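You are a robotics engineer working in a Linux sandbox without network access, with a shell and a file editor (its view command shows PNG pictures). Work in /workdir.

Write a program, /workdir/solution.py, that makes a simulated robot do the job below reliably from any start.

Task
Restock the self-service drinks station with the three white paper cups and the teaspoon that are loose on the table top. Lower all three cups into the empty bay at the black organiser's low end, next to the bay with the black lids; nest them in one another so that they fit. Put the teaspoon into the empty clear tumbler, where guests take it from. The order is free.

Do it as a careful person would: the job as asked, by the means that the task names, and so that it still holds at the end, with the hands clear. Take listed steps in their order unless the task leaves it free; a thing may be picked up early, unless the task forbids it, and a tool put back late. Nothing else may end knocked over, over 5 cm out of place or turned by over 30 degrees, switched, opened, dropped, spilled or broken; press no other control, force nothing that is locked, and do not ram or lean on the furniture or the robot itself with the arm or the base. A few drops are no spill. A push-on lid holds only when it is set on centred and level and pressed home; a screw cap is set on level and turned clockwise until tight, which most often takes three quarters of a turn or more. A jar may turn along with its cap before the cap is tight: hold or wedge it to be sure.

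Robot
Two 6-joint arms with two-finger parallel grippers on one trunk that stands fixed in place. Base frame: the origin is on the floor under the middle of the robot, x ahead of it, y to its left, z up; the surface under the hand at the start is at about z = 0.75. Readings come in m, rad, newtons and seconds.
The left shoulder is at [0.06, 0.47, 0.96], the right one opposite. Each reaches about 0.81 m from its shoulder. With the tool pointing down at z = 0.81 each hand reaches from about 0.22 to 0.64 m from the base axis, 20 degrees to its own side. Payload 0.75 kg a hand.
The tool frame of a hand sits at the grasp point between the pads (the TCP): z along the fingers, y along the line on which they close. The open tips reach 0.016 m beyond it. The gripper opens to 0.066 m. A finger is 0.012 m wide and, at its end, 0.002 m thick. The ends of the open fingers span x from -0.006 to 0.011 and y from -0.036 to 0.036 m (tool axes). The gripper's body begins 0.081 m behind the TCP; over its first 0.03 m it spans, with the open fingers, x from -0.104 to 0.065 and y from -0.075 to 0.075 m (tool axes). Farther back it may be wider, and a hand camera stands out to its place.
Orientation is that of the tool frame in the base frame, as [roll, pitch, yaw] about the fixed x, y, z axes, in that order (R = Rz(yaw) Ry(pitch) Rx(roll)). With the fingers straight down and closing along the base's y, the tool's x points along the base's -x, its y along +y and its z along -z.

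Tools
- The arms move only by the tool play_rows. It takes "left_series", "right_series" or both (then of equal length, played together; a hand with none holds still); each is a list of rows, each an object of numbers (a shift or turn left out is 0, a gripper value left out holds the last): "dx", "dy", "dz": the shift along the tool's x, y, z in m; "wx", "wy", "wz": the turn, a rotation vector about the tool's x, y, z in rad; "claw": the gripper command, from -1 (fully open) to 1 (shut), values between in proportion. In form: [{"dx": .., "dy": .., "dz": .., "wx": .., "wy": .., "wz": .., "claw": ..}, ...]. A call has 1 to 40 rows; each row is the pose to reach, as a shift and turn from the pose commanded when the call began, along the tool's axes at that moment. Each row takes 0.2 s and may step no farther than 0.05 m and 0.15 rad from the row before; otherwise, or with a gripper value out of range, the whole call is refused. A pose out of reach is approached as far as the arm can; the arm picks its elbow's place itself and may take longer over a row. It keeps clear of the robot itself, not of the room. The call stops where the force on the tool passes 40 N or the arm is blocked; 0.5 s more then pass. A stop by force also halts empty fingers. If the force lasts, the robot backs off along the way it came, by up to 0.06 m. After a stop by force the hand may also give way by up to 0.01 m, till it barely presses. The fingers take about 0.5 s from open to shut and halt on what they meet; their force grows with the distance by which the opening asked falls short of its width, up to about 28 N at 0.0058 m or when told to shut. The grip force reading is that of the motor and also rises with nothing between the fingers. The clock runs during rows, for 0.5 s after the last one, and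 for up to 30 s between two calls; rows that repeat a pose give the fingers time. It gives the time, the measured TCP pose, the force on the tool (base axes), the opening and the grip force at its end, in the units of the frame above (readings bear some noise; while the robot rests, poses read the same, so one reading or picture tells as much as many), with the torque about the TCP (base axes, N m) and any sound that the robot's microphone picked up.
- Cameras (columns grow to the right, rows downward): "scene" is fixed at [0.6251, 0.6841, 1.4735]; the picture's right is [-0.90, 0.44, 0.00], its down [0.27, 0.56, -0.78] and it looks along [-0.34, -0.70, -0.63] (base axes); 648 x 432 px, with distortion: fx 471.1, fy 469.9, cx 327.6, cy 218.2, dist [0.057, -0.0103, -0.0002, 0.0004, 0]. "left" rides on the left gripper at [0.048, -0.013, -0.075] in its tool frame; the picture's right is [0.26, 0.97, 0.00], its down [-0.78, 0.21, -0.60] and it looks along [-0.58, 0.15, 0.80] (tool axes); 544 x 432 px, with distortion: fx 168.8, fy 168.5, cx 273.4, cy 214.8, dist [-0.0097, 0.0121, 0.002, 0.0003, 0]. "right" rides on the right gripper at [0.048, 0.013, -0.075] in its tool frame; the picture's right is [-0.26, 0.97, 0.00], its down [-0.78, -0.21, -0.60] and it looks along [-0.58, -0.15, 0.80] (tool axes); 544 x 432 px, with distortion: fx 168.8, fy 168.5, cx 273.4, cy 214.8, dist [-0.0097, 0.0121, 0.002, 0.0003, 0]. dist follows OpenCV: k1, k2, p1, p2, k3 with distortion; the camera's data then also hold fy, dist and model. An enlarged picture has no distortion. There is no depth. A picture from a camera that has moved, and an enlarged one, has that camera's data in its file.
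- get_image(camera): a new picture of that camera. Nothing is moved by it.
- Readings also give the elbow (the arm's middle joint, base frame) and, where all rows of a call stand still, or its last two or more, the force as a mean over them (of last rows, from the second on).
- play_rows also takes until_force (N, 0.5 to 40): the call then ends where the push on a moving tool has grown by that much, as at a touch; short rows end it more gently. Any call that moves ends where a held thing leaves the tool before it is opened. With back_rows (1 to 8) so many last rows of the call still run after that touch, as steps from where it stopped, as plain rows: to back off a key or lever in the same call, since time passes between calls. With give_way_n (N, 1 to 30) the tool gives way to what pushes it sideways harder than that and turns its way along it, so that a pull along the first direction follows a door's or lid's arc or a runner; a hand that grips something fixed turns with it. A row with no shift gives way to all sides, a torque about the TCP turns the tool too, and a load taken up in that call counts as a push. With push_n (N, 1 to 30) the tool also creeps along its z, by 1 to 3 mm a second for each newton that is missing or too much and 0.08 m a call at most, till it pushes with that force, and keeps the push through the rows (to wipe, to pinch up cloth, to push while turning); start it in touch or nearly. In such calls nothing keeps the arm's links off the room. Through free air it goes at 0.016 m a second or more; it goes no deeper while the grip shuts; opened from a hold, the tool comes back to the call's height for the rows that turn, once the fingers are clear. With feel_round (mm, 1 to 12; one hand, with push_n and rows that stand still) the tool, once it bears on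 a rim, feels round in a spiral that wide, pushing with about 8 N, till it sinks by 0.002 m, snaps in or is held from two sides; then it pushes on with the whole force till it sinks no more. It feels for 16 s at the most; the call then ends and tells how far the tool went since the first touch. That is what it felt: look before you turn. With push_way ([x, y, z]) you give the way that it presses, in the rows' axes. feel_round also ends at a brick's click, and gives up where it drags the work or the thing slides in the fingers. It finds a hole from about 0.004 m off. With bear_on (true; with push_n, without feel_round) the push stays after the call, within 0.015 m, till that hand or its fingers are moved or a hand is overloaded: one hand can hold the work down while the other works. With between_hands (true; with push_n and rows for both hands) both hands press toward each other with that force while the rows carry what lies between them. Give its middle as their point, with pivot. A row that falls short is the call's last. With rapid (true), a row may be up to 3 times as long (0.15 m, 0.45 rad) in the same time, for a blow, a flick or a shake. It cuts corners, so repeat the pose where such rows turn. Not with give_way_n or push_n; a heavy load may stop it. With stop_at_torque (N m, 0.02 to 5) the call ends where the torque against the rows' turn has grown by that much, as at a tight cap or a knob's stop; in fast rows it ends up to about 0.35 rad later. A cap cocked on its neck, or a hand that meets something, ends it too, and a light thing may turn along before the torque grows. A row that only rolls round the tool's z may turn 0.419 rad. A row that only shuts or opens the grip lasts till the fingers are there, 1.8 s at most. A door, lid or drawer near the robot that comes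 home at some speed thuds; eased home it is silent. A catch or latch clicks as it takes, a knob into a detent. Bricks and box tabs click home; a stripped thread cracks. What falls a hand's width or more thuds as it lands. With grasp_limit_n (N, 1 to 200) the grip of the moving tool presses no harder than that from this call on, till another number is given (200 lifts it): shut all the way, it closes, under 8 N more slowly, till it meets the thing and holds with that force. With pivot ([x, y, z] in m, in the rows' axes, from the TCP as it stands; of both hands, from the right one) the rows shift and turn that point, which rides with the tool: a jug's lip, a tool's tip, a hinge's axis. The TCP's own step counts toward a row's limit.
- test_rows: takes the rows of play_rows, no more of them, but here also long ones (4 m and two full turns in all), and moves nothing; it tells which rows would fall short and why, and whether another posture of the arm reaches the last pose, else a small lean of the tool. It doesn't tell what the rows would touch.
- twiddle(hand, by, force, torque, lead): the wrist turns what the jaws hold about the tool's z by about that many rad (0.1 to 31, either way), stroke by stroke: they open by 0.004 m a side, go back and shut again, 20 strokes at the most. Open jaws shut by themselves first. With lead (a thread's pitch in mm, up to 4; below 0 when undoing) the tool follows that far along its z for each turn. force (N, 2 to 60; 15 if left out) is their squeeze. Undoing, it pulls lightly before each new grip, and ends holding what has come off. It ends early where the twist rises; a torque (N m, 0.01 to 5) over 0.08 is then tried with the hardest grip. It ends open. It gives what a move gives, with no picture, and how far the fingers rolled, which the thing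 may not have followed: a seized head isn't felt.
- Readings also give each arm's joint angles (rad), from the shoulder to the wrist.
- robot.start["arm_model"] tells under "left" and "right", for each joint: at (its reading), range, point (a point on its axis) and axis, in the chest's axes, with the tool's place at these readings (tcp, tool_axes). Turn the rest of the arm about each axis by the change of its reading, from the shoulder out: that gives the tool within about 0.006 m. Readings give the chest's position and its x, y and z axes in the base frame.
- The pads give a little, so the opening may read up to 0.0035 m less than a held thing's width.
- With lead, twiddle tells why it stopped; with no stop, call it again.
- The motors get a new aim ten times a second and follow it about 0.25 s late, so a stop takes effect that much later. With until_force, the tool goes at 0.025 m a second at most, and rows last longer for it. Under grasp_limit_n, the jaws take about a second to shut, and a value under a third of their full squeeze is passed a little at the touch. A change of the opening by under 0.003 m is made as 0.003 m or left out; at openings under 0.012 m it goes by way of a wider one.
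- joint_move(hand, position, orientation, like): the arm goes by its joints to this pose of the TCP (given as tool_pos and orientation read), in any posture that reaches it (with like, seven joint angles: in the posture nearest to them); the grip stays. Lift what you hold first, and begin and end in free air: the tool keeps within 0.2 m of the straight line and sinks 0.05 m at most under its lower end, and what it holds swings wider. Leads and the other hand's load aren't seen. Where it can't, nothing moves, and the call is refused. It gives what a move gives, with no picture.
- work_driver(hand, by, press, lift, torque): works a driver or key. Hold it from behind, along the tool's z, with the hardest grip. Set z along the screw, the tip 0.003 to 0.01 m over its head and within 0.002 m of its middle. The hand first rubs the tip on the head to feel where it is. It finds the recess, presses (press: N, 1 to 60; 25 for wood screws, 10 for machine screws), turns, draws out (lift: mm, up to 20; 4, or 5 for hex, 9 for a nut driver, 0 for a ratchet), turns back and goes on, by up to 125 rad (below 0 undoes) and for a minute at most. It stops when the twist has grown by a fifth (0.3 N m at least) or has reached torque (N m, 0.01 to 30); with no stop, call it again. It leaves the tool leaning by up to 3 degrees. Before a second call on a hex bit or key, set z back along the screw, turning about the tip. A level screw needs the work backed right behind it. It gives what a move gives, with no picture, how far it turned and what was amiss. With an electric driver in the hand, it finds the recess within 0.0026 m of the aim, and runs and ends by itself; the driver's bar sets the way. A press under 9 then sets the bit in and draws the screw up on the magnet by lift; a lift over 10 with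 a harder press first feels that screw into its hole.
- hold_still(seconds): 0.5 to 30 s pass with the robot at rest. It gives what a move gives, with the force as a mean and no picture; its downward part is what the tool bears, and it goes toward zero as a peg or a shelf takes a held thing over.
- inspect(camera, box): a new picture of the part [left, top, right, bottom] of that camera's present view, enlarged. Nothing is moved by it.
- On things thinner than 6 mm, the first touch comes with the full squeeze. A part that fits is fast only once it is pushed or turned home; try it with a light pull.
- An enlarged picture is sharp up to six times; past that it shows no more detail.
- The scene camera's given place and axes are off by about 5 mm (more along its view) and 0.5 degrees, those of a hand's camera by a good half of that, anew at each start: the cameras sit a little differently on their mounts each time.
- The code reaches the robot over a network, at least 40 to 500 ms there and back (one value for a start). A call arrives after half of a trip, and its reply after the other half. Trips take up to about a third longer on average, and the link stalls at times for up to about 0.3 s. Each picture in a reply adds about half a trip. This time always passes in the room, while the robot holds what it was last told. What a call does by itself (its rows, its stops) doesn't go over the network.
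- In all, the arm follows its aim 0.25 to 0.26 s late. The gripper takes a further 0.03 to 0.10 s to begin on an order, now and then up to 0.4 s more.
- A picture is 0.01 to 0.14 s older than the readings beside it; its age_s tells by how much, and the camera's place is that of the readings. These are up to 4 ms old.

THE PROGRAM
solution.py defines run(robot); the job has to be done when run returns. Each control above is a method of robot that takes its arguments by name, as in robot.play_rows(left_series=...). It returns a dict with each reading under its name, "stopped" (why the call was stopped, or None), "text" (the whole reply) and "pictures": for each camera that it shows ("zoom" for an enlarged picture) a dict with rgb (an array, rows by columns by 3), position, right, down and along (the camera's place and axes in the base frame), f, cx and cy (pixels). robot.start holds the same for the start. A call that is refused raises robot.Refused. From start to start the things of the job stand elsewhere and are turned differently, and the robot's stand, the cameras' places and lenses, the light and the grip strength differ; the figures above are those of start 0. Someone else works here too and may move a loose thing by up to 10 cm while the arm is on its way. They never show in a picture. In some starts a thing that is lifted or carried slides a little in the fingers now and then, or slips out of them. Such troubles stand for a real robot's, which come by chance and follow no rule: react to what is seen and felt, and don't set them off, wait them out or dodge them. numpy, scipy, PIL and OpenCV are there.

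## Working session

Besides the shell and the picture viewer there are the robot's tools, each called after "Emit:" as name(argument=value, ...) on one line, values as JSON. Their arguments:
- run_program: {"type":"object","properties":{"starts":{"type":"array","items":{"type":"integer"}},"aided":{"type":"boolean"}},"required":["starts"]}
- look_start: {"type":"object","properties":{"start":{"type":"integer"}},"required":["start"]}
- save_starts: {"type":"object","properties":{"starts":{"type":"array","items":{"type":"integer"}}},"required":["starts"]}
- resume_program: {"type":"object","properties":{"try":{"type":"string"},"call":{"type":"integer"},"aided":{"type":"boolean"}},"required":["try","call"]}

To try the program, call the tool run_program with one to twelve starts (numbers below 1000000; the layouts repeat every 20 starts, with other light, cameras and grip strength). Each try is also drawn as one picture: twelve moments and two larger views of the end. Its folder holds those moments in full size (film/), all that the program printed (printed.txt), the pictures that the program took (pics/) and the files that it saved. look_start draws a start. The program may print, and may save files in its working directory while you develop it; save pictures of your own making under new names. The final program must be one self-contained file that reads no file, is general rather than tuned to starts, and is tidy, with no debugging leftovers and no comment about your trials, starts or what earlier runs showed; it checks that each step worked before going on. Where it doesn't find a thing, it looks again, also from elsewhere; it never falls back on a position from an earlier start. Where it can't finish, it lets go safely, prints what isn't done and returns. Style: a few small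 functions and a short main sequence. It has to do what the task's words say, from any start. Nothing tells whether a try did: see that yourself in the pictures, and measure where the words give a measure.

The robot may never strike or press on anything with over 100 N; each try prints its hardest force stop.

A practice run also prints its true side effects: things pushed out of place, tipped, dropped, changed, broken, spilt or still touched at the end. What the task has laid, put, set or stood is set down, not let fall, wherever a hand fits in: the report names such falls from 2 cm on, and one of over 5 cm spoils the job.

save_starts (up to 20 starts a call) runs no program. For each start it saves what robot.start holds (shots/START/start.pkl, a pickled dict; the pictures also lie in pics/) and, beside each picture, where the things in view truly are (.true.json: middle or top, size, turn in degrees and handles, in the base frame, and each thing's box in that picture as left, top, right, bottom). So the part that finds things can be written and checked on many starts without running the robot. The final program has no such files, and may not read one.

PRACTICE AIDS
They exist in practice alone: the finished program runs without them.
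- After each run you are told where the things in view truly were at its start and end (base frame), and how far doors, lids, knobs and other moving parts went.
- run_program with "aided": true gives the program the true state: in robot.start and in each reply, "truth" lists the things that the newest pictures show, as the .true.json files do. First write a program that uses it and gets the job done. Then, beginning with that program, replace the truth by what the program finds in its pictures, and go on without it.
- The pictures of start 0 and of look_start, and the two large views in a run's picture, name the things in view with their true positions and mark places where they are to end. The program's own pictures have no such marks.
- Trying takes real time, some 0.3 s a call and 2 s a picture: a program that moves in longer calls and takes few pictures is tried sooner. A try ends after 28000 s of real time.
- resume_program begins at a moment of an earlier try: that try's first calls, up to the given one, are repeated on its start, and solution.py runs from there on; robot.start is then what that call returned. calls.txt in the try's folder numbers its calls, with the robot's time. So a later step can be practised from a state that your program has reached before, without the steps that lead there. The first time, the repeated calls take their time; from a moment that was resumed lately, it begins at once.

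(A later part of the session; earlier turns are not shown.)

View /workdir/runs/020_start47/film.png

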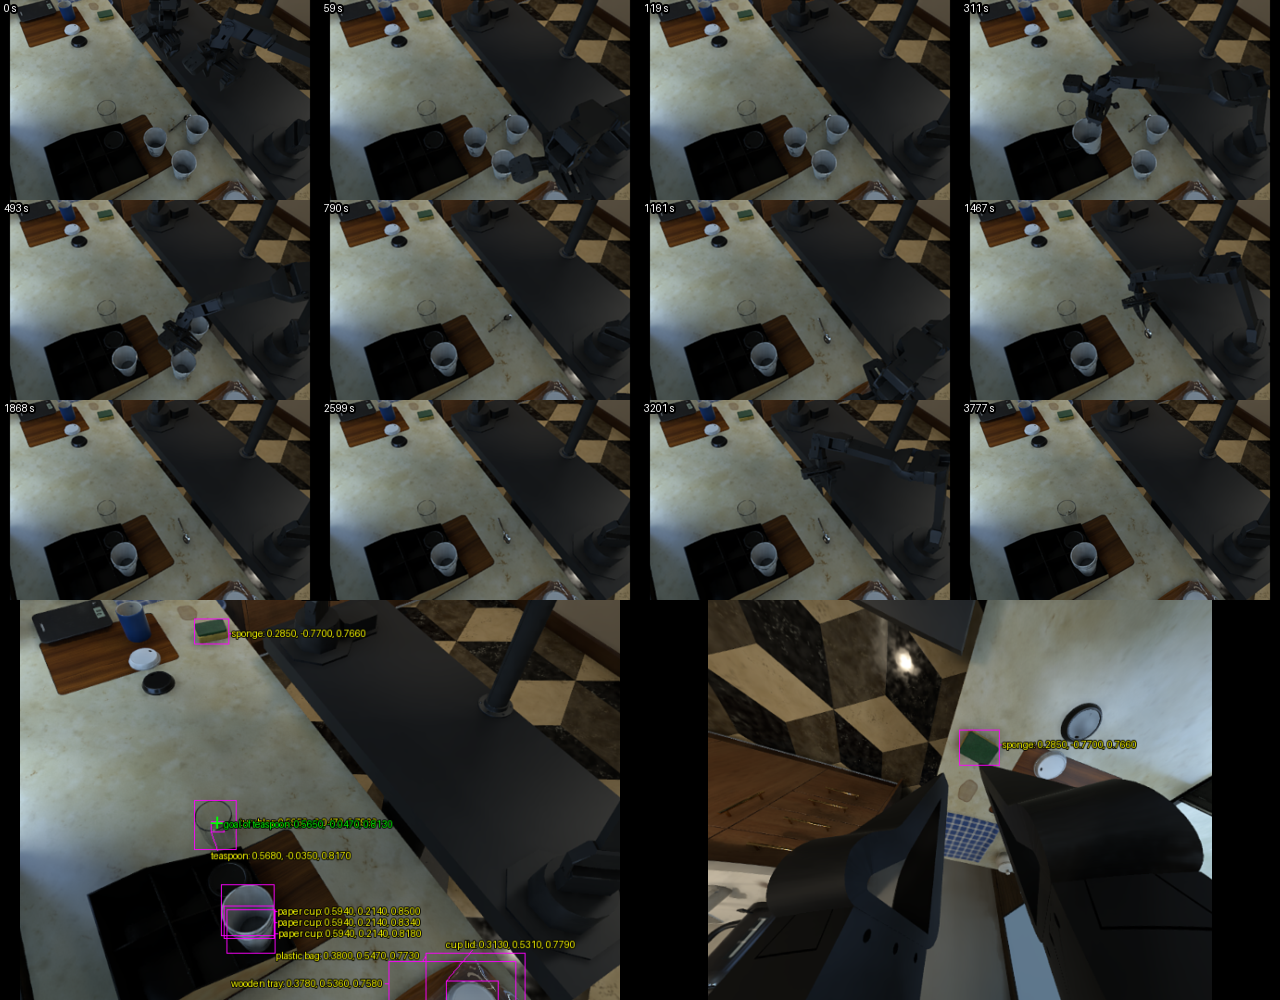

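```bash
cd /workdir; cp solution.py tmp/solution_run020.py; rm -rf tmp/dev_v6; cp -r dev tmp/dev_v6; ls runs/020_start47 runs/020_start47/film; cat dev/d_plan.py
```

```text
runs/020_start47:
calls.txt
film
film.png
pics
printed.txt
solution.py

runs/020_start47/film:
00_0s.png
01_59s.png
02_119s.png
03_311s.png
04_493s.png
05_790s.png
06_1161s.png
07_1467s.png
08_1868s.png
09_2599s.png
10_3201s.png
11_3777s.png


# ---------------------------------------------------------------- what is on the table

class Layout:
    """The things on the table, as found in a set of pictures; None stands for one that was not found.
    The bay is the empty one's floor in the organiser's frame, if that is known already; spoon_put tells
    whether the spoon has been let go in the tumbler."""

    def __init__(self, views, bay, spoon_put):
        self.organiser = likeliest(find(views, organiser, [TABLE], turns=90, cell=0.004, count=3), 0.33)
        self.tumbler = likeliest(find(views, tumbler_rim, [TABLE + TUMBLER_HEIGHT], lift=0.001), 0.55)
        self.bay = self.empty_bay(views) if bay is None and self.organiser is not None else bay
        self.floor = None if self.organiser is None or self.bay is None else apply(self.organiser, self.bay)
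        self.stack, self.cups = None, []
        self.add_cups(likely(find(views, cup_rim, TABLE + CUP_HEIGHT + NEST_STEP * np.arange(3), lift=0.003), 0.6))
        if len(self.cups) + self.stacked() < 3:
            fallen = likely(find(views, fallen_cup, [TABLE], turns=48, cell=0.004), 0.5)
            self.add_cups(frame @ CUP_ON_SIDE for frame in fallen)
        self.spoon_kind, self.spoon = self.find_spoon(views, doubt=0.05 if spoon_put else 0.2)
        self.spoon_placed = self.spoon is not None and self.spoon[2, 3] > TABLE + 0.03

    def empty_bay(self, views):
        guesses = [self.organiser @ pose(place=bay + LIDS_HEIGHT * UP) for bay in BAYS]
        lids = [score for score, _ in rated(views, lid_top, guesses, [0.004, 0.004, 0.003, 0, 0, 0])]
        return BAYS[np.argmin(lids)] if np.ptp(lids) > 0.25 else None

    def find_spoon(self, views, doubt):
        """Its kind and pose: face up or down, on the table or, with that doubt, among the tumbler's own edges."""
        found = []
        for kind, placed in product((Spoon, TurnedSpoon), (False, True)):
            if not placed:
                fits = find(views, kind.shape, [TABLE], turns=90, count=12)
            else:
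                guesses = [kind.leaning(self.tumbler, turn, 0.63, 0) for turn in TURNS if self.tumbler is not None]
                fits = rated(views, kind.shape, guesses, [0.003, 0.003, 0.002, 0.1, 0.04, 0.12])
            found += [(kind.likeness(views, frame) - doubt * placed, (kind, frame)) for _, frame in fits]
            if likely(found, 0.7):
                break
        return likeliest(found, 0.56) or (Spoon, None)

    def add_cups(self, frames):
        for frame in frames:
            if any(apart(frame[:3, 3], other[:3, 3]) < 0.04 for other in self.all_cups()):
                continue
            if self.floor is not None and apart(frame[:3, 3], self.floor) < 0.045 and frame[2, 2] > 0.9:
                self.stack = frame
            else:
                self.cups.append(frame)

    def all_cups(self):
        return self.cups + ([] if self.stack is None else [self.stack])

    def stacked(self):
        return 0 if self.stack is None else 1 + round((self.stack[2, 3] - self.floor[2] - CUP_HEIGHT) / NEST_STEP)

    def complete(self):
        found = all(thing is not None for thing in (self.floor, self.tumbler, self.spoon))
        return found and len(self.cups) + self.stacked() == 3

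    def undone(self):
        """What is left of the job, in words."""
        cups = [f"only {self.stacked()} of the cups seen in the bay"] if self.stacked() < 3 else []
        return cups + ([] if self.spoon_placed else ["the teaspoon not seen in the tumbler"])

    def blocks(self, leave_out=None):
        """Upright solids round the things and the robot's stand: frame of the top, half sizes, corner radius."""
        blocks = [(pose(place=[0, 0, 0.834]), [0.168, 1], 0)]
        if self.organiser is not None:
            blocks += [(self.organiser @ pose(place=[x, 0, top]), [0.289 - x, 0.127], 0)
                       for x, top in ((0.1445, 0.075), (0.17, 0.10), (0.195, 0.135))]
        if self.tumbler is not None:
            blocks.append((self.tumbler, [0, 0], TUMBLER_RIM + 0.002))
        for frame in (frame for frame in self.all_cups() if frame is not leave_out):
            for depth, radius in ((0, CUP_RIM), (0.5, 0.037), (1, CUP_BASE)):
                middle = apply(frame, -depth * CUP_HEIGHT * UP)
                blocks.append((pose(place=middle + radius * np.hypot(*frame[:2, 2]) * UP), [0, 0], radius + 0.002))
        return blocks


def apart(point, other):
    return np.linalg.norm(point[:2] - other[:2])


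def clearance(points, blocks):
    """The least distance from the points to the blocks."""
    gaps = []
    for frame, half, radius in blocks:
        local = apply(inverse(frame), points)
        beside = np.linalg.norm(np.maximum(np.abs(local[:, :2]) - half, 0), axis=1) - radius
        gaps.append(np.maximum(beside, local[:, 2]).min())
    return min(gaps)


# ---------------------------------------------------------------- how things are held and where they go
#
# Grips are poses of the tool in a thing's frame; targets are poses that a thing may end in. Each comes with
# a cost. A spread tells fit() how far off a thing may be, and least is the support that counts as seen.

TURNS = np.arange(24) * np.pi / 12


class Cup:
    name, shape, opening, least, least_held = "cup", staticmethod(cup), 0.028, 0.7, 0.5
    body = np.r_[circle(CUP_RIM), circle(0.037, height=-CUP_HEIGHT / 2), circle(CUP_BASE, height=-CUP_HEIGHT)]
    spread, spread_held = [0.004, 0.004, 0.002, 0.015, 0.015, 0], [0.003, 0.003, 0.003, 0.05, 0.05, 0]

    @staticmethod
    def grips():
        """Pinches of the wall at the rim."""
        for lean, side, turn in product((0.44, 0.7, 0.95, -0.95), (1, -1), TURNS):
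            axes = tool_down(turn, 0, -side * 0.1) @ rot([0, -lean, 0])
            wall = 0.0427 * heading(turn - side * np.pi / 2) - 0.007 * UP
            yield pose(axes, wall - axes @ [0.003, 0, 0.008]), 0.5 * abs(lean - 0.44) + 0.15 * (side < 0)

    @staticmethod
    def approach(frame):
        return 0.035 * frame[:3, 2]

    @staticmethod
    def resting(point):
        return [(pose(rot(UP * turn), point + CUP_HEIGHT * UP), 0) for turn in TURNS]


class Spoon:
    name, shape, opening, least, least_held = "teaspoon", staticmethod(spoon), 0.02, 0.58, 0.2
    body = spoon(UP)[::4, :3]
    spread, spread_held = [0.0025, 0.0025, 0, 0, 0, 0.04], [0.002, 0.001, 0.0015, 0.03, 0.05, 0.015]
    spots = [(-0.019, 0), (-0.004, 0), (0.008, 0), (-0.012, 0.2), (0.002, 0.2), (0.004, 0.4)]  # along, tip

    @classmethod
    def likeness(cls, views, frame):
        """A rating for which handle and bowl must both show, as any straight rim looks like a handle."""
        outline = cls.shape(UP)
        parts = outline[outline[:, 0] < 0.02], outline[outline[:, 0] >= 0.02]
        return np.sqrt(np.prod([rating(views, fixed(part), frame) for part in parts]))

    @classmethod
    def grips(cls):
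        """Pinches of the handle where it arches, with the fingertips just clear of the table, by choice with the
        camera on the side of the bowl."""
        spots = sorted({(along, way * tip) for along, tip in cls.spots for way in (1, -1)})
        for (along, tip), side, lean in product(spots, (1, -1), (0.6, 0.45, 0.3, 0.15, 0, -0.15, -0.35)):
            axes = tool_down(np.pi * (side > 0), 0, tip) @ rot([0, side * lean, 0])
            place = [along, 0, 0.001 + 0.005 * abs(lean) + 0.01 * abs(tip)]
            cost = 0.25 * abs(lean - 0.35) + 0.7 * abs(tip) + 0.15 * (side < 0) + 4 * abs(along + 0.019)
            yield pose(axes, place - axes @ [0.0037, 0, 0.016]), cost

    @staticmethod
    def approach(frame):
        return 0.03 * UP

    @staticmethod
    def resting(point):
        return [(pose(rot(UP * turn), point), 0) for turn in TURNS]

    @staticmethod
    def leaning(tumbler, turn, tilt, roll):
        """The pose in which the spoon stands on its bowl, across the middle of the tumbler."""
        axes, depth = rot(UP * turn) @ rot([0, np.pi / 2 - tilt, 0]) @ rot([roll, 0, 0]), TUMBLER_DEPTH - 0.005
        return pose(axes, tumbler[:3, 3] + depth * (np.tan(tilt) / 2 * heading(turn) - UP) - axes @ SPOON_TIP)


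class TurnedSpoon(Spoon):
    """The teaspoon face down, as it may lie after a fall."""
    shape = staticmethod(turned_spoon)
    spots = [(-0.019, 0), (-0.035, 0), (-0.024, 0.2), (-0.03, 0.4)]


class EmptyBay:
    name, shape, spread, least, rise = "organiser", staticmethod(organiser), [0.001, 0.001, 0, 0, 0, 0.004], 0.33, 0.115

    def __init__(self, layout):
        self.frame, self.bay = layout.organiser, layout.bay

    def targets(self):
        return Cup.resting(apply(self.frame, self.bay) + 0.002 * UP)


class Stack:
    name, shape, spread, least, rise = "stack", staticmethod(cup_rim), [0.004, 0.004, 0.002, 0.02, 0.02, 0], 0.6, 0.128

    def __init__(self, layout):
        self.frame = layout.stack

    def targets(self):
        return Cup.resting(self.frame[:3, 3] + (NEST_STEP + 0.006 - CUP_HEIGHT) * UP)


class Tumbler:
    name, shape, spread, least, rise = "tumbler", staticmethod(tumbler_rim), [0.004, 0.004, 0.001, 0, 0, 0], 0.45, 0.095

    def __init__(self, layout):
        self.frame = layout.tumbler

    def targets(self):
        return [(Spoon.leaning(self.frame, turn, tilt, roll), 0.4 * abs(tilt - 0.4) + 0.3 * abs(roll))
                for tilt, roll, turn in product((0.52, 0.36, 0.2), (0, -0.35, 0.35), TURNS)]


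class Stopover:
    """A free spot in front of the robot, by choice one from which a hand easily takes the thing on to its place."""
    name, frame, rise = "table", None, 0.05

    def __init__(self, hands, kind, place, blocks, keep_off=()):
        onward = [(best_release(hand, grip, place, blocks)[0] - cost, hand, grip)
                  for hand in hands for grip, cost in kind.grips() if cost < 0.15]
        onward = sorted(onward, key=lambda option: -option[0])[:5]
        points = [np.array([x, y, TABLE + 0.002]) for x, y in product((0.30, 0.36, 0.42), np.arange(-0.3, 0.3, 0.06))]
        frames = [frame for point in points if clearance(point[None] - UP, [*blocks, *keep_off]) > 0.085
                  for frame, _ in kind.resting(point)]
        scores = [max(min(score, ease(hand, frame @ grip, kind.approach(frame), GRIPPER, blocks))
                      for score, hand, grip in onward) for frame in frames]
        self.options = [(frame, min(MOST_EASE - score, 2)) for frame, score in zip(frames, scores)]

    def targets(self):
        return self.options


# ---------------------------------------------------------------- choosing grips and ways

def box(x, y, z):
    """Points that fill a box."""
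    axes = [np.linspace(low, high, 2 + int((high - low) / 0.03)) for low, high in (x, y, z)]
    return np.stack(np.meshgrid(*axes), axis=-1).reshape(-1, 3)


GRIPPER, PALM = (np.concatenate([box(*spans) for spans in GRIPPER_BOXES[first:]]) for first in (0, 2))
MOST_EASE = 0.5


def ease(hand, tool, approach, points, blocks):
    """How comfortably the hand takes a pose from the approach offset, the points keeping clear of the blocks."""
    poses = (tool, shifted(tool, approach))
    gap = min(min(clearance(apply(each, points), blocks), apply(each, PALM)[:, 2].min() - TABLE) for each in poses)
    postures = [hand.posture(each) if gap > 0.008 else None for each in poses]
    if any(angles is None or hand.freedom(angles) < 0.08 for angles in postures) or np.ptp(postures, axis=0).max() > 1:
        return -np.inf
    return min(MOST_EASE, 20 * gap, *map(hand.freedom, postures)) - np.abs(postures[0][[3, 5]]) @ [0.05, 0.03]


def best_release(hand, grip, place, blocks, near=None):
    """The easiest pose of the tool that puts a held thing in its place, after its ease; near is a pose to keep to."""
    detour = lambda tool: 0 if near is None else np.linalg.norm(difference(near, tool) * [20, 20, 20, 2, 2, 2])
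    options = [(cost + detour(target @ grip), target @ grip) for target, cost in place.targets()]
    best = -np.inf, None
    for cost, tool in sorted(options, key=lambda option: option[0]):
        if MOST_EASE - cost > best[0]:
            score = ease(hand, tool, place.rise * UP, PALM, blocks) - cost
            best = (score, tool) if score > best[0] else best
    return best


def best_grip(hands, kind, frame, place, blocks):
    """The hand and grip with which a thing is both taken and put in its place most easily, if any."""
    options = [(ease(hand, frame @ grip, kind.approach(frame), GRIPPER, blocks) - cost, cost, hand, grip)
               for hand in hands for grip, cost in kind.grips()]
    best = -np.inf, None, None
    for score, cost, hand, grip in sorted(options, key=lambda option: -option[0]):
        if score > best[0] + 0.02:
            score = min(score, best_release(hand, grip, place, blocks)[0] + 0.1 - cost)
            score -= hand.doubt(frame @ grip) if score > best[0] else 0
            best = (score, hand, grip) if score > best[0] else best
    return best[1:]


def swept(hand, path, points):
    return np.concatenate([apply(hand.tool(angles), points) for angles in path])


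def is_clear(hand, path, points, blocks, margin):
    points = swept(hand, path, points)
    return min(clearance(points, blocks), points[:, 2].min() - TABLE) > margin


def way_up(hand, angles, points, height, blocks):
    """Postures from the given one up until all points pass that height. If the reach needs it, the way draws
    in towards the table in front of the shoulder."""
    tool, ways = hand.tool(angles), []
    rise = max(height - apply(tool, points)[:, 2].min(), 0)
    inward = unit((hand.shoulder + [0.25, 0, 0] - tool[:3, 3]) * [1, 1, 0])
    for pull in (0, 0.04, 0.08, 0.12):
        path = hand.line(shifted(tool, rise * UP + pull * inward), angles)
        if path and (pull == 0 or is_clear(hand, path, points, blocks, 0.008)):
            ways.append(path)
            if hand.freedom(path[-1]) > 0.15:
                break
    return max(ways, key=lambda path: hand.freedom(path[-1]), default=None)


def route(hand, goal, points, blocks, least_height):
    """A way to a pose: the postures up and across, and those down. It keeps as low as it may, and wide of the
    round things, which someone may have moved."""
    goal = hand.posture(goal)
    if goal is not None:
        wide = [(frame, half, radius + 0.1 * (radius > 0)) for frame, half, radius in blocks]
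        wide.append((pose(place=(least_height - 0.025) * UP), [1, 1], 0))
        ups, downs = ([way_up(hand, angles, points, least_height + 0.03 * step, blocks) for step in range(8)]
                      for angles in (hand.angles, goal))
        for i, j in sorted(product(range(8), repeat=2), key=np.linalg.norm):
            up, down = ups[i], downs[j]
            if up and down and is_clear(hand, across := hand.sweep(down[-1], up[-1]), points, wide, 0.02):
                return up + across, down[-2::-1] + [goal]
    raise Trouble(f"the {hand.name} arm finds no free way")
```

View /workdir/runs/020_start41/film.png

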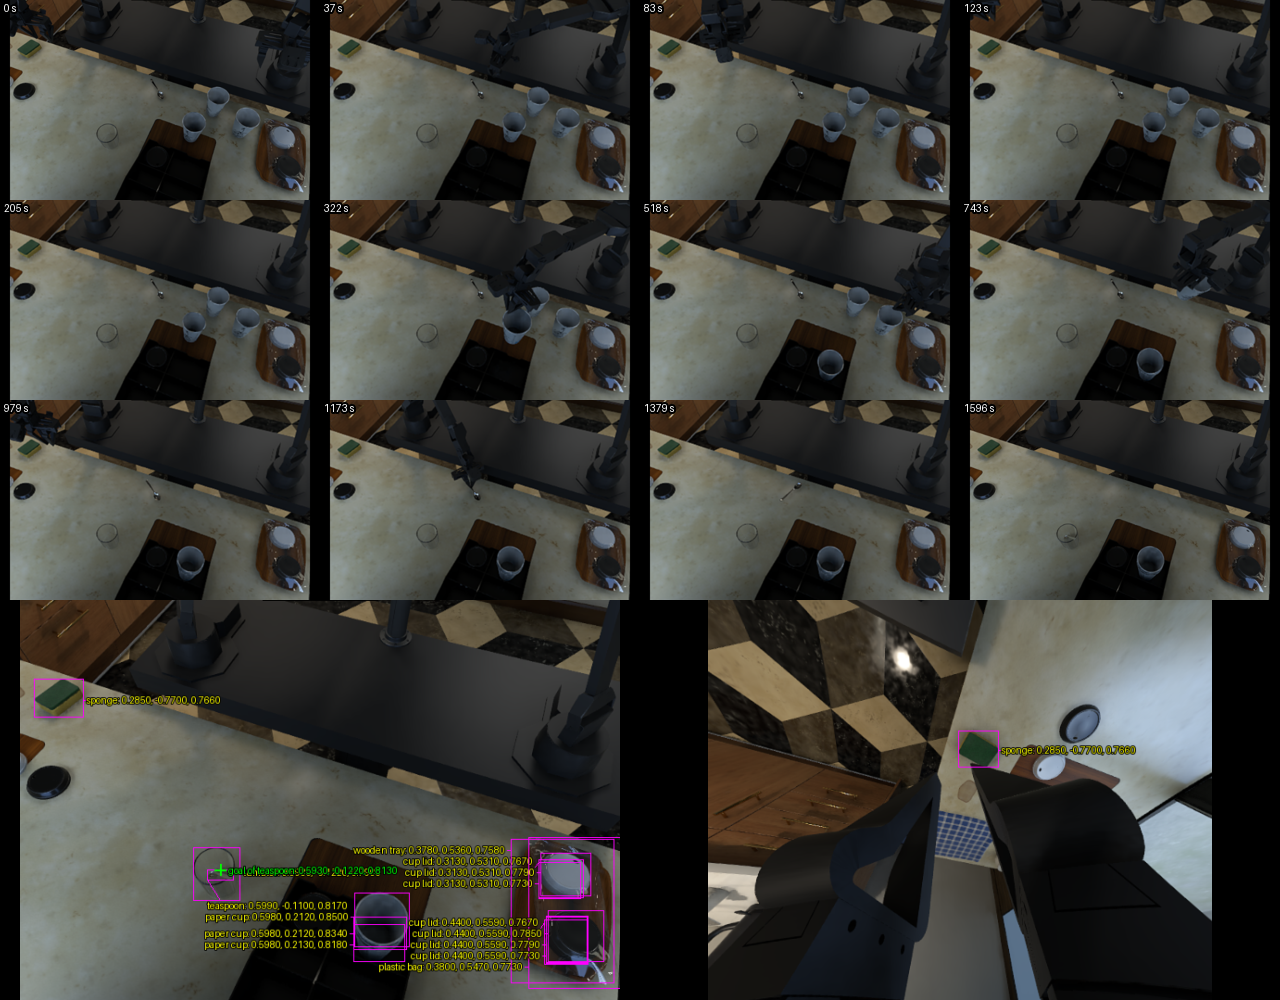

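```bash
cd /workdir; cat dev/c_robot.py; cat dev/debug.py
```

```text
# ---------------------------------------------------------------- cameras and arms

class Camera:
    """One of the robot's cameras; error holds its calibration."""

    def __init__(self, robot, name):
        self.robot, self.name, self.lens = robot, name, robot.start["pictures"][name]

    def enlarged(self, box):
        picture = self.robot.inspect(camera=self.name, box=[int(side) for side in box])["pictures"]["zoom"]
        return View(picture, self.placing(picture))

    def look_at(self, points, least=1.0):
        """Pictures, enlarged at least that many times, that together show the points."""
        whole = View(self.lens, self.placing())
        size, pixels, centre = whole.size, whole.project(points), whole.lens[:2, 2]
        spread = (((pixels - centre) / self.lens["f"]) ** 2).sum(axis=1, keepdims=True)
        pixels = centre + (pixels - centre) * (1 + self.lens["dist"][0] * np.minimum(spread, 1))
        pixels = pixels[whole.shows(pixels)]
        if len(pixels) == 0:
            return []
        low, high = np.maximum(pixels.min(axis=0) - 6, 0), np.minimum(pixels.max(axis=0) + 6, size)
        tile = size * np.clip(((high - low) / size).max(), 1 / 6, 1 / least)
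        counts = np.maximum(np.ceil((high - low - 12) / (tile - 12) - 1e-6), 1)
        offsets = [(np.arange(n) - (n - 1) / 2) * (step - 12) for n, step in zip(counts, tile)]
        corners = [np.clip((low + high - tile) / 2 + [x, y], 0, size - tile) for x in offsets[0] for y in offsets[1]]
        return [self.enlarged([*corner, *(corner + tile)]) for corner in corners
                if ((pixels >= corner) & (pixels <= corner + tile)).all(axis=1).any()]


class SceneCamera(Camera):
    ERROR_SPREAD = np.array([0.006] * 3 + [0.007] * 3)

    def __init__(self, robot):
        super().__init__(robot, "scene")
        self.error, self.given = np.zeros(6), camera_pose(self.lens)

    def placing(self, picture=None):
        return lambda: nudged(self.given, self.error)

    def tiles(self):
        """Enlarged pictures that cover the work area."""
        grid = Grid(TABLE + 0.05, 0.02)
        return self.look_at(grid.point(*np.indices((len(grid.x), len(grid.y))).reshape(2, -1)), least=2.5)


class Hand(Camera):
    """An arm with its gripper and camera. Poses are true ones: the readings corrected by the calibration
    (offsets of the joints, of the arm's foot, of the camera on its mount, and of the fingers)."""

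    ERROR_SPREAD = np.r_[[0.03, 0.002, 0.002, 0.07, 0.07, 0.07], [0.01] * 3, [0.007] * 3, [0.003] * 3, [0.005] * 3]
    OPEN, AJAR = 0.066, 0.022

    def __init__(self, robot, name):
        super().__init__(robot, name)
        self.side = 1 if name == "left" else -1
        self.chain = Chain(robot.start["arm_model"][name], robot.start["chest position"])
        self.shoulder = self.chain.points[1]
        self.error, self.finger_offset = np.zeros(len(self.ERROR_SPREAD)), np.zeros(3)
        self.mount = inverse(self.read(robot.start)) @ camera_pose(self.lens)
        self.aim, self.lags, self.ways, self.misses = self.angles, np.zeros((3, 6)), np.zeros(6, int), []

    def read(self, reply):
        tool = pose(Rotation.from_euler("xyz", reply[self.name + "_orientation"]).as_matrix(),
                    reply[self.name + "_tool_pos"])
        self.angles = np.array(reply[self.name + "_joint angles"])[JOINTS]
        self.angles = self.angles_for(tool)
        self.width = reply[self.name + "_width"]
        return tool

    def angles_for(self, read_tool):
        """Joint angles from a read pose, which is given more finely than they are."""
        angles = self.chain.solve(read_tool, self.angles)
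        return self.angles if angles is None else angles

    def foot(self):
        return nudged(pose(place=self.shoulder), self.error[6:12]) @ pose(place=-self.shoulder)

    def flange(self, angles):
        return self.foot() @ self.chain.forward(angles + self.error[:6])

    def tool(self, angles=None):
        return self.flange(self.angles if angles is None else angles) @ pose(place=self.finger_offset)

    def placing(self, picture=None):
        if picture is not None:
            self.angles = self.angles_for(camera_pose(picture) @ inverse(self.mount))
        angles = self.angles
        return lambda: self.flange(angles) @ nudged(self.mount, self.error[12:])

    def find_fingers(self, views):
        """Finds where the fingers truly are from pictures of this hand's camera."""
        views = [copy(view) for view in views]
        for view in views:
            view.locate = lambda: nudged(self.mount, self.error[12:])
        self.finger_offset = fit(views, fingers, np.eye(4), [0.002] * 3 + [0] * 3, reach=0.008)[:3, 3]

    def radial(self, point):
        """The heading from the shoulder to the point."""
        return np.arctan2(point[1] - self.shoulder[1], point[0] - self.shoulder[0])

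    def posture(self, goal, near=None):
        """Joint angles for a pose, well clear of the limits and of the stretched and straight-wrist postures."""
        flange = inverse(self.foot()) @ goal @ pose(place=-self.finger_offset)
        seed = self.chain.rough_solution(flange) if near is None else near + self.error[:6]
        angles = None if seed is None else self.chain.solve(flange, seed)
        if angles is None:
            return None
        angles = angles - self.error[:6]
        return angles if self.freedom(angles) > 0 else None

    def freedom(self, angles):
        """How far the posture is from the nearest limit."""
        low, high = self.chain.limits.T
        return min((angles - low).min() - 0.03, (high - angles).min() - 0.03, angles[2] - 0.72, angles[4] - 0.2)

    def line(self, goal, start=None, step=0.01):
        """Postures along the straight way to a pose, or None where the arm cannot follow it."""
        path = [self.angles if start is None else start]
        first = self.tool(path[0])
        change = difference(first, goal)
        count = int(np.ceil(max(np.linalg.norm(change[:3]) / step, np.linalg.norm(change[3:]) / (5 * step), 1)))
        for part in np.arange(1, count + 1) / count:
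            path.append(self.posture(nudged(first, change * part), path[-1]))
            if path[-1] is None:
                return None
        return path[1:]

    def rows(self, aims, width=None):
        """Joint aims as the rows of a call."""
        origin, rows = inverse(self.chain.forward(self.aim)), []
        for aim in aims:
            step = origin @ self.chain.forward(aim)
            rows.append(dict(zip(("dx", "dy", "dz", "wx", "wy", "wz"), map(float, np.r_[step[:3, 3], rotvec(step)]))))
            if width is not None:
                rows[-1]["claw"] = float(1 - 2 * width / self.OPEN)
        return {self.name + "_series": rows}

    def doubt(self, tool):
        """A cost for a pose at which this hand has failed before, or which is nearly on the robot's own body."""
        misses = sum(np.linalg.norm(difference(miss, tool) * [10, 10, 10, 1, 1, 1]) < 0.12 for miss in self.misses)
        aim = self.posture(shifted(tool, [-0.008, 0, -0.002]))
        barred = aim is None or "no clear posture" in self.robot.test_rows(**self.rows([aim]))["text"]
        return 0.2 * misses + 0.6 * barred

    def play(self, aims, width=None):
        """Sends joint aims; a stop, or a row that falls short, leaves the commanded pose only roughly known."""
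        try:
            reply = self.robot.play_rows(**self.rows(aims, width))
        except self.robot.Refused as refusal:
            raise Trouble(f"the {self.name} arm refused a move: {refusal}")
        self.read(reply)
        self.aim = aims[-1]
        if reply["stopped"] or "out of reach" in reply["text"]:
            self.aim, self.ways[:] = self.angles, 0
            raise Trouble(f"the {self.name} arm stopped: {reply['stopped'] or 'out of reach'}")

    def follow(self, path, width=None):
        """Moves through postures. Each joint is aimed ahead by the lag that its friction last showed in that
        direction."""
        for stretch in (path[first:first + 30] for first in range(0, len(path), 30)):
            before, lag, aims = self.angles, self.aim - self.angles, []
            for angles in stretch + stretch[-1:]:
                moves = np.abs(angles - before) > 0.0004
                self.ways = np.where(moves, np.sign(angles - before), self.ways).astype(int)
                wanted = np.where(self.ways == 0, lag, self.lags[self.ways, range(6)])
                before, lag = np.where(moves, angles, before), lag + np.clip(wanted - lag, -0.025, 0.025)
                aims.append(angles + lag)
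            self.play(aims, width)
            self.lags[self.ways, range(6)] = np.clip(self.aim - self.angles, -0.06, 0.06)

    def sweep(self, goal, start=None):
        """Postures evenly spaced in the joints up to the goal posture."""
        start = self.angles if start is None else start
        count = int(np.ceil(max(np.abs(goal - start) @ [0.6, 0.6, 0.45, 0.2, 0.2, 0] / 0.025,
                                np.abs(goal - start).sum() / 0.1, 1)))
        return list(np.linspace(start, goal, count + 1)[1:])

    def jump(self, goal):
        """A move by the joints through free air, after which the commanded pose is known."""
        tool = self.chain.forward(goal)
        self.read(self.robot.joint_move(hand=self.name, position=tool[:3, 3].tolist(),
                                        orientation=Rotation.from_matrix(tool[:3, :3]).as_euler("xyz").tolist(),
                                        like=np.insert(goal, 2, 0).tolist()))
        self.aim, self.ways[:] = goal, 0

    def roam(self, goal, width):
        """Goes to a posture high above the table."""
        try:
            self.follow(self.sweep(goal), width)
        except Trouble:
            self.jump(goal)

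    def parking(self):
        """The posture in which the arm is out of the way and out of the scene camera's view."""
        place = self.shoulder + [0.15, self.side * 0.22, 0.17]
        return self.posture(pose(tool_down(self.radial(place)), place))

    def park(self):
        self.roam(self.parking(), self.AJAR)
        self.jump(self.parking())

    def pictures_from(self, poses):
        """Takes a picture at each of the poses that is within reach, and parks."""
        views = []
        for goal in (goal for goal in map(self.posture, poses) if goal is not None):
            self.roam(goal, self.OPEN)
            views.append(self.enlarged(HAND_VIEW))
        self.park()
        return views

    def move(self, goal, step=0.01):
        """Moves straight to a pose."""
        path = self.line(goal, step=step)
        if path is None:
            raise Trouble(f"the {self.name} arm cannot reach a pose")
        self.follow(path)

    def settle(self, goal, approach):
        """Comes in from the approach offset in stretches, each making up for the error of the one before."""
        for part in (0.4, 0):
            self.move(shifted(goal, part * approach), step=0.004)
        if difference(goal, self.tool())[:3] @ unit(approach) > 0.002:
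            self.move(goal)
        if np.linalg.norm(difference(goal, self.tool())[:3]) > 0.006:
            raise Trouble(f"the {self.name} arm does not get to its place")

    def grip(self, width):
        self.play([self.aim] * 4, width)

    def holds(self):
        return 0.0003 < self.width < 0.012


def calibrate(scene, hands):
    """Finds the errors of the arms and cameras from the table's pattern, seen by the scene camera and, in
    several postures, by each hand."""
    for hand in hands:
        hand.jump(hand.parking())
    tiles, own_views = scene.tiles(), []
    for hand in hands:
        own_views.append(hand.pictures_from(
            [pose(tool_down(hand.radial([x, hand.side * y]) + hand.side * roll, lean, hand.side * tip),
                  [x, hand.side * y, z]) for x, y, z, roll, lean, tip in CALIBRATION_POSES]))
    cameras = [scene, *hands]
    spread = np.concatenate([camera.ERROR_SPREAD for camera in cameras])

    def misfit(errors):
        for camera, error in zip(cameras, np.split(errors, np.cumsum([len(c.error) for c in cameras]))):
            camera.error = error
        fixed = tiles[0].locate()
        gaps = np.concatenate([on_table(view.locate(), own) - on_table(fixed, other) for view, own, other in pairs])
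        gaps = gaps[:, :2].ravel() / cell * (scene.given[2, 3] - TABLE) / (fixed[2, 3] - TABLE)
        return np.r_[gaps / (1 + gaps ** 2) ** 0.25, errors / spread]

    errors = np.zeros(len(spread))
    for cell, reach in ((0.002, 0.07), (0.001, 0.006)):
        grid = Grid(TABLE, cell)
        reference, pairs = merged([texture(tile, grid) for tile in tiles]), []
        for view in sum(own_views, []):
            own, other = match_texture(texture(view, grid), reference, grid, reach)
            pairs.append((view, apply(inverse(view.locate()), own), apply(inverse(tiles[0].locate()), other)))
        errors = least_squares(misfit, errors, x_scale=spread).x
        misfit(errors)
    for hand, views in zip(hands, own_views):
        if sum(len(own) > 0 for view, own, _ in pairs if view in views) < 2:
            raise Trouble(f"the {hand.name} hand's camera shows too little of the table to calibrate the arm")
        hand.find_fingers(views)


import pickle, time, traceback, builtins
np.set_printoptions(suppress=True, precision=3, linewidth=200)
def log(*a):
    with open('log.txt', 'a') as f: builtins.print(*a, file=f)
def print(*a):
    log('>>', D['call'], *a); builtins.print(D['call'], *a)
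_init = View.__init__
def _view_init(self, picture, locate):
    _init(self, picture, locate); self.picture = picture
View.__init__ = _view_init
def _dump(v): return dict(jpg=cv2.imencode('.jpg', v.picture['rgb'], [1, 97])[1], f=v.picture['f'], cx=v.picture['cx'], cy=v.picture['cy'], cam=v.locate())
D = dict(n=0, call=0, t=0, truth={}, last=None, views=[], fmax=0, widths=[])
class Proxy:
    def __init__(self, robot): self.r = robot; self.start = robot.start; self.Refused = robot.Refused
    def __getattr__(self, name):
        def call(**kw):
            reply = getattr(self.r, name)(**kw)
            D['call'] += 1; D['t'] = reply.get('t', D['t']); D['last'] = reply
            for h in ('left', 'right'):
                if h + '_series' in kw and name == 'play_rows':
                    f = np.linalg.norm(reply[h + '_ft_force'])
                    if f > 34: log('      force', D['call'], h, round(f), reply[h + '_joint angles'])
                    if reply[h + '_width'] < 0.012: D['widths'].append(reply[h + '_width'])
            if name == 'play_rows' and 'out of reach' in reply['text']: log('   SHORT', D['call'], [l for l in reply['text'].split('\n') if 'out of reach' in l])
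            if name == 'test_rows' and 'no clear' in reply['text']: log('   barred', D['call'])
            if reply.get('stopped'): log('   STOP', D['call'], reply['stopped'], '|', reply['text'][:300].replace('\n', ' '))
            elif 'ound' in reply['text'] or 'thud' in reply['text']: log('   SOUND', D['call'], [l for l in reply['text'].split('\n') if 'ound' in l or 'thud' in l][:2])
            T = [t for t in reply.get('truth', []) if t['name'] in ('paper cup', 'teaspoon', 'tumbler') or 'bay' in t['name']]
            for t in T:
                p = np.array(t.get('centre', t.get('top')))
                old = D['truth'].setdefault(t['name'], [])
                if not any(np.linalg.norm(p - o) < 0.003 for o in old):
                    old.append(p); log('      truth', D['call'], name, t['name'], p, 'tilt', t.get('tilt'), 'yaw', t.get('yaw'), t.get('foot_top_z'))
            return reply
        return call
def _save(tag, views, **more):
    D['n'] += 1
    pickle.dump(dict(views=[_dump(v) for v in views], **more), open(f'{D["n"]:03d}_{tag}.pkl', 'wb'))
    return D['n']
_likely = likely
def likely(found, least):
    D.setdefault('scores', []).append(np.round(sorted([s for s, _ in found], reverse=True)[:2], 2)); return _likely(found, least)
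_layout = Layout.__init__
def _layout_init(self, views, *a):
    D['scores'] = []; t0 = time.process_time(); _layout(self, views, *a)
    f = lambda x: None if x is None else x[:3, 3]
    log(f'[{_save("survey", views)}] call {D["call"]} t {D["t"]:.0f} cpu {time.process_time() - t0:.0f} cups', *[np.r_[c[:3, 3], c[2, 2]] for c in self.cups], 'stack', f(self.stack), 'bay', self.floor, 'tumbler', f(self.tumbler), 'spoon', f(self.spoon), self.spoon_kind.__name__, 'scores', *D['scores'], '' if self.complete() else 'INCOMPLETE')
Layout.__init__ = _layout_init
_look = Camera.look_at
def _look2(self, points, least=1.0):
    views = _look(self, points, least); D['views'] = D['views'][-30:] + views; return views
Camera.look_at = _look2
_sight = Transfer.sight
def _sight2(self, shape, guesses, spread, least, tool=None):
    name = [k for k, v in globals().items() if v is shape][0]; D['views'] = []; D['scores'] = []
    new = _sight(self, shape, guesses, spread, least, tool); frame = guesses[0]
    n = _save(name, D['views'], frame=frame, new=frame if new is None else new, tool=self.hand.tool(), spread=spread)
    log(f'  [{n}] call {D["call"]} {name}', *(['NOT SEEN'] if new is None else ['d', np.round(difference(frame, new) * 1000).astype(int), 'at', new[:3, 3]]), 'score', D['scores'][-1], 'w', self.hand.width)
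    return new
Transfer.sight = _sight2
_next = next_transfer
def next_transfer(*a):
    t0 = time.process_time(); T = _next(*a)
    if T: log('  plan', T.kind.name, T.place.name, T.hand.name, 'q', T.hand.posture(T.frame @ T.grip), 'tool z', T.grip[:3, 2], 'at', apply(T.grip, [.0037, 0, .016]), 'cpu', round(time.process_time() - t0))
    return T
_settle = Hand.settle
def _settle2(self, goal, approach):
    _settle(self, goal, approach); log('  settled', np.round(difference(goal, self.tool()) * 1000, 1))
Hand.settle = _settle2
_grip = Hand.grip
def _grip2(self, width):
    _grip(self, width); log('  grip', width, 'call', D['call'], 'w', self.width, 'tool', self.tool()[:3, 3], 'q', self.angles, 'F', D['last'][self.name + '_ft_force'], 'widths', D['widths']); D['widths'] = []
Hand.grip = _grip2
_match = match_texture
def match_texture(*a):
    r = _match(*a); D.setdefault('matches', []).append(len(r[0])); return r
_calibrate = calibrate
def calibrate(scene, hands):
    _calibrate(scene, hands); log('matches', D['matches']); log('cal', scene.error, *[np.r_[h.error[:6], h.finger_offset] for h in hands])
    pickle.dump([scene.error] + [(h.error, h.finger_offset) for h in hands], open('cal.pk', 'wb'))
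_run = run
def run(robot):
    try: _run(Proxy(robot))
    except Exception: print(traceback.format_exc())
```

```bash
cd /workdir; head -c 1500 runs/020_start47/calls.txt; echo; for s in 41 49 51; do echo == $s; grep -n -i "stop" runs/020_start$s/calls.txt | cut -c1-200 | head; done; ls runs/020_start47/pics | wc -l; ls runs/020_start47/pics | tail -5
```

```text
1 2.9 s joint_move
2 6.1 s joint_move
3 6.2 s inspect
4 6.4 s inspect
5 6.6 s inspect
6 6.8 s inspect
7 7.1 s inspect
8 7.3 s inspect
9 7.5 s inspect
10 7.7 s inspect
11 14.7 s play_rows
12 20.8 s play_rows
13 20.9 s inspect
14 26.7 s play_rows
15 26.8 s inspect
16 31.4 s play_rows
17 31.5 s inspect
18 36.5 s play_rows
19 36.6 s inspect
20 42.0 s play_rows
21 42.1 s inspect
22 46.9 s play_rows
23 47.0 s inspect
24 51.4 s play_rows
25 51.5 s inspect
26 58.5 s play_rows
27 65.4 s play_rows
28 67.2 s play_rows
29 68.1 s joint_move
30 75.0 s play_rows
31 81.0 s play_rows
32 81.2 s inspect
33 86.9 s play_rows
34 87.1 s inspect
35 91.7 s play_rows
36 91.8 s inspect
37 96.8 s play_rows
38 97.0 s inspect
39 102.4 s play_rows
40 102.5 s inspect
41 107.5 s play_rows
42 107.6 s inspect
43 112.0 s play_rows
44 112.1 s inspect
45 119.1 s play_rows
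46 126.0 s play_rows
47 127.8 s play_rows
48 128.7 s joint_move
49 155.3 s inspect
50 155.6 s inspect
51 155.8 s inspect
52 156.0 s inspect
53 156.3 s inspect
54 156.5 s inspect
55 156.7 s inspect
56 156.9 s inspect
57 163.9 s play_rows
58 167.8 s play_rows
59 167.9 s inspect
60 172.7 s play_rows
61 172.8 s inspect
62 176.8 s play_rows
63 177.0 s inspect
64 180.7 s play_rows
65 180.8 s inspect
66 187.8 s play_rows
67 194.8 s play_rows
68 198.9 s play_rows
69 199.8 s joint_move
70 206.6 s play_rows
71 210.5 s play_rows
72 210.7 s inspect
73 215.2 s play_rows
74 215.4 s inspect
75 219.1 s play_rows
76 219.3 s inspect
77 223.1 s play_rows
78 223.2 
== 41
== 49
== 51
878
991_zoom.png
993_zoom.json
993_zoom.png
994_zoom.json
994_zoom.png
```

```bash
cd /workdir; cat tmp/s1.py; cat tmp/ed.py; sed -n 1,60p dev/a_core.py
```

```text
import glob,re,sys
for f in sorted(sum([glob.glob(f'/workdir/runs/{r}_*/log.txt') for r in sys.argv[1:]],[])):
    L=open(f).read().split('\n'); i=0
    idx=[i for i,l in enumerate(L) if l.startswith('  plan') or l.startswith('  grip at')]+[len(L)]
    for a,b in zip(idx,idx[1:]):
        B=L[a:b]
        if 'plan cup' in B[0]:
            if any('left the tool' in l for l in B): print('CUP SLIP',f)
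            continue
        g=[l for l in B if l.startswith('  grip 0 call')]
        if not g: continue
        w=re.search(r' w (\S+)',g[0])[1]
        m=re.search(r'tool z (\[.*?\])(?: at (\[.*?\]))?',B[0]); desc=(m[1]+' '+str(m[2])) if m else B[0][9:]
        st=[re.search(r'row (\d+)',l)[1] for l in B if 'STOP' in l and 'left the tool' in l]
        rel=[l for l in B if l.startswith('  grip 0.022')]
        ws=re.search(r'widths (.*)',rel[0])[1] if rel else ''
        k=B.index(g[0]); tr=[re.search(r'teaspoon (.*)',l)[1] for l in B[k:k+3] if 'truth' in l and 'teaspoon' in l][:1]
        print(f.split('/')[-2].ljust(12),B[0].split()[2][:5],w,re.sub(' +',' ',desc).ljust(48),'SLIP '+st[0] if st else '       ',ws[-22:],*[re.sub(r'\[.*?\] ','',t,1) for t in tr])
def edit(p,*pairs):
    p='/workdir/dev/'+p; s=open(p).read()
    for a,b in pairs:
        assert s.count(a)==1,(p,a,s.count(a)); s=s.replace(a,b)
    open(p,'w').write(s)
def between(p,a,b):
    s=open('/workdir/dev/'+p).read(); i=s.index(a); return s[i:s.index(b,i) if b else None]
"""Nests three paper cups in the organiser's empty low bay and stands the teaspoon in the tumbler.

The arms and cameras are first calibrated against the table's pattern. Then, over and over, the table is surveyed
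by fitting known outlines to the pictures, and one thing that is not yet in its place is carried there.
"""
from copy import copy
from functools import cached_property
from itertools import product

import cv2
import numpy as np
from scipy.ndimage import gaussian_filter1d
from scipy.optimize import least_squares
from scipy.spatial.transform import Rotation

TABLE = 0.75
UP = np.array([0.0, 0.0, 1.0])
WORK_AREA = ((0.15, 0.90), (-0.44, 0.56))
MOST_TRANSFERS = 16
CLEAR_OF_EDGE = 0.33
JOINTS = [0, 1, 3, 4, 5, 6]
HAND_VIEW = (90, 0, 454, 289)
GRIPPER_BOXES = np.array([  # spans along the tool's x, y and z, from the fingertips back, the fingers nearly shut
    [(-0.002, 0.009), (-0.012, 0.012), (0.0, 0.016)], [(-0.014, 0.015), (-0.024, 0.024), (-0.03, -0.008)],
    [(-0.022, 0.021), (-0.035, 0.035), (-0.055, -0.03)], [(-0.025, 0.032), (-0.04, 0.04), (-0.08, -0.06)],
    [(0.03, 0.065), (-0.03, 0.03), (-0.11, -0.078)], [(-0.022, 0.025), (-0.075, 0.075), (-0.11, -0.08)],
    [(-0.12, -0.06), (-0.03, 0.03), (-0.135, -0.085)], [(-0.035, 0.035), (-0.035, 0.035), (-0.24, -0.11)]])
CALIBRATION_POSES = [  # x, y, z, roll, lean, tip of the left hand; mirrored for the right one
    (0.36, 0.28, 1.04, 0.0, -0.4, 0.0), (0.36, 0.18, 1.02, 1.6, -0.4, 0.0), (0.36, 0.12, 1.02, 0.3, -0.1, 0.45),
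    (0.30, 0.05, 0.99, -0.6, 0.25, 0.0), (0.32, 0.10, 1.00, -2.3, -0.3, 0.0), (0.48, 0.20, 1.00, -1.2, 0.0, -0.3),
    (0.34, 0.22, 1.08, -0.8, -0.3, 0.0)]
SURVEYS = [  # x, y, z, lean of the left hand, for a first look and two further ones
    [(0.30, 0.28, 1.07, -0.1), (0.42, 0.26, 1.07, 0.0), (0.50, 0.20, 1.07, 0.3), (0.34, 0.08, 1.05, 0.0)],
    [(0.34, 0.36, 1.04, -0.3), (0.53, 0.27, 1.03, 0.25), (0.44, 0.12, 1.02, 0.3), (0.30, 0.14, 1.02, -0.2)],
    [(0.46, 0.38, 1.03, -0.2), (0.38, 0.18, 1.02, -0.3), (0.52, 0.12, 1.02, 0.5), (0.26, 0.03, 1.02, 0.0)]]


class Trouble(Exception):
    """A step did not work out."""


# ---------------------------------------------------------------- geometry

def unit(v):
    v = np.asarray(v, float)
    return v / np.linalg.norm(v, axis=-1, keepdims=True)


def rot(vector):
    return cv2.Rodrigues(np.asarray(vector, float))[0]


def rotvec(matrix):
    return Rotation.from_matrix(matrix[:3, :3]).as_rotvec()


def pose(axes=np.eye(3), place=(0, 0, 0)):
    frame = np.eye(4)
    frame[:3, :3], frame[:3, 3] = axes, place
    return frame
```

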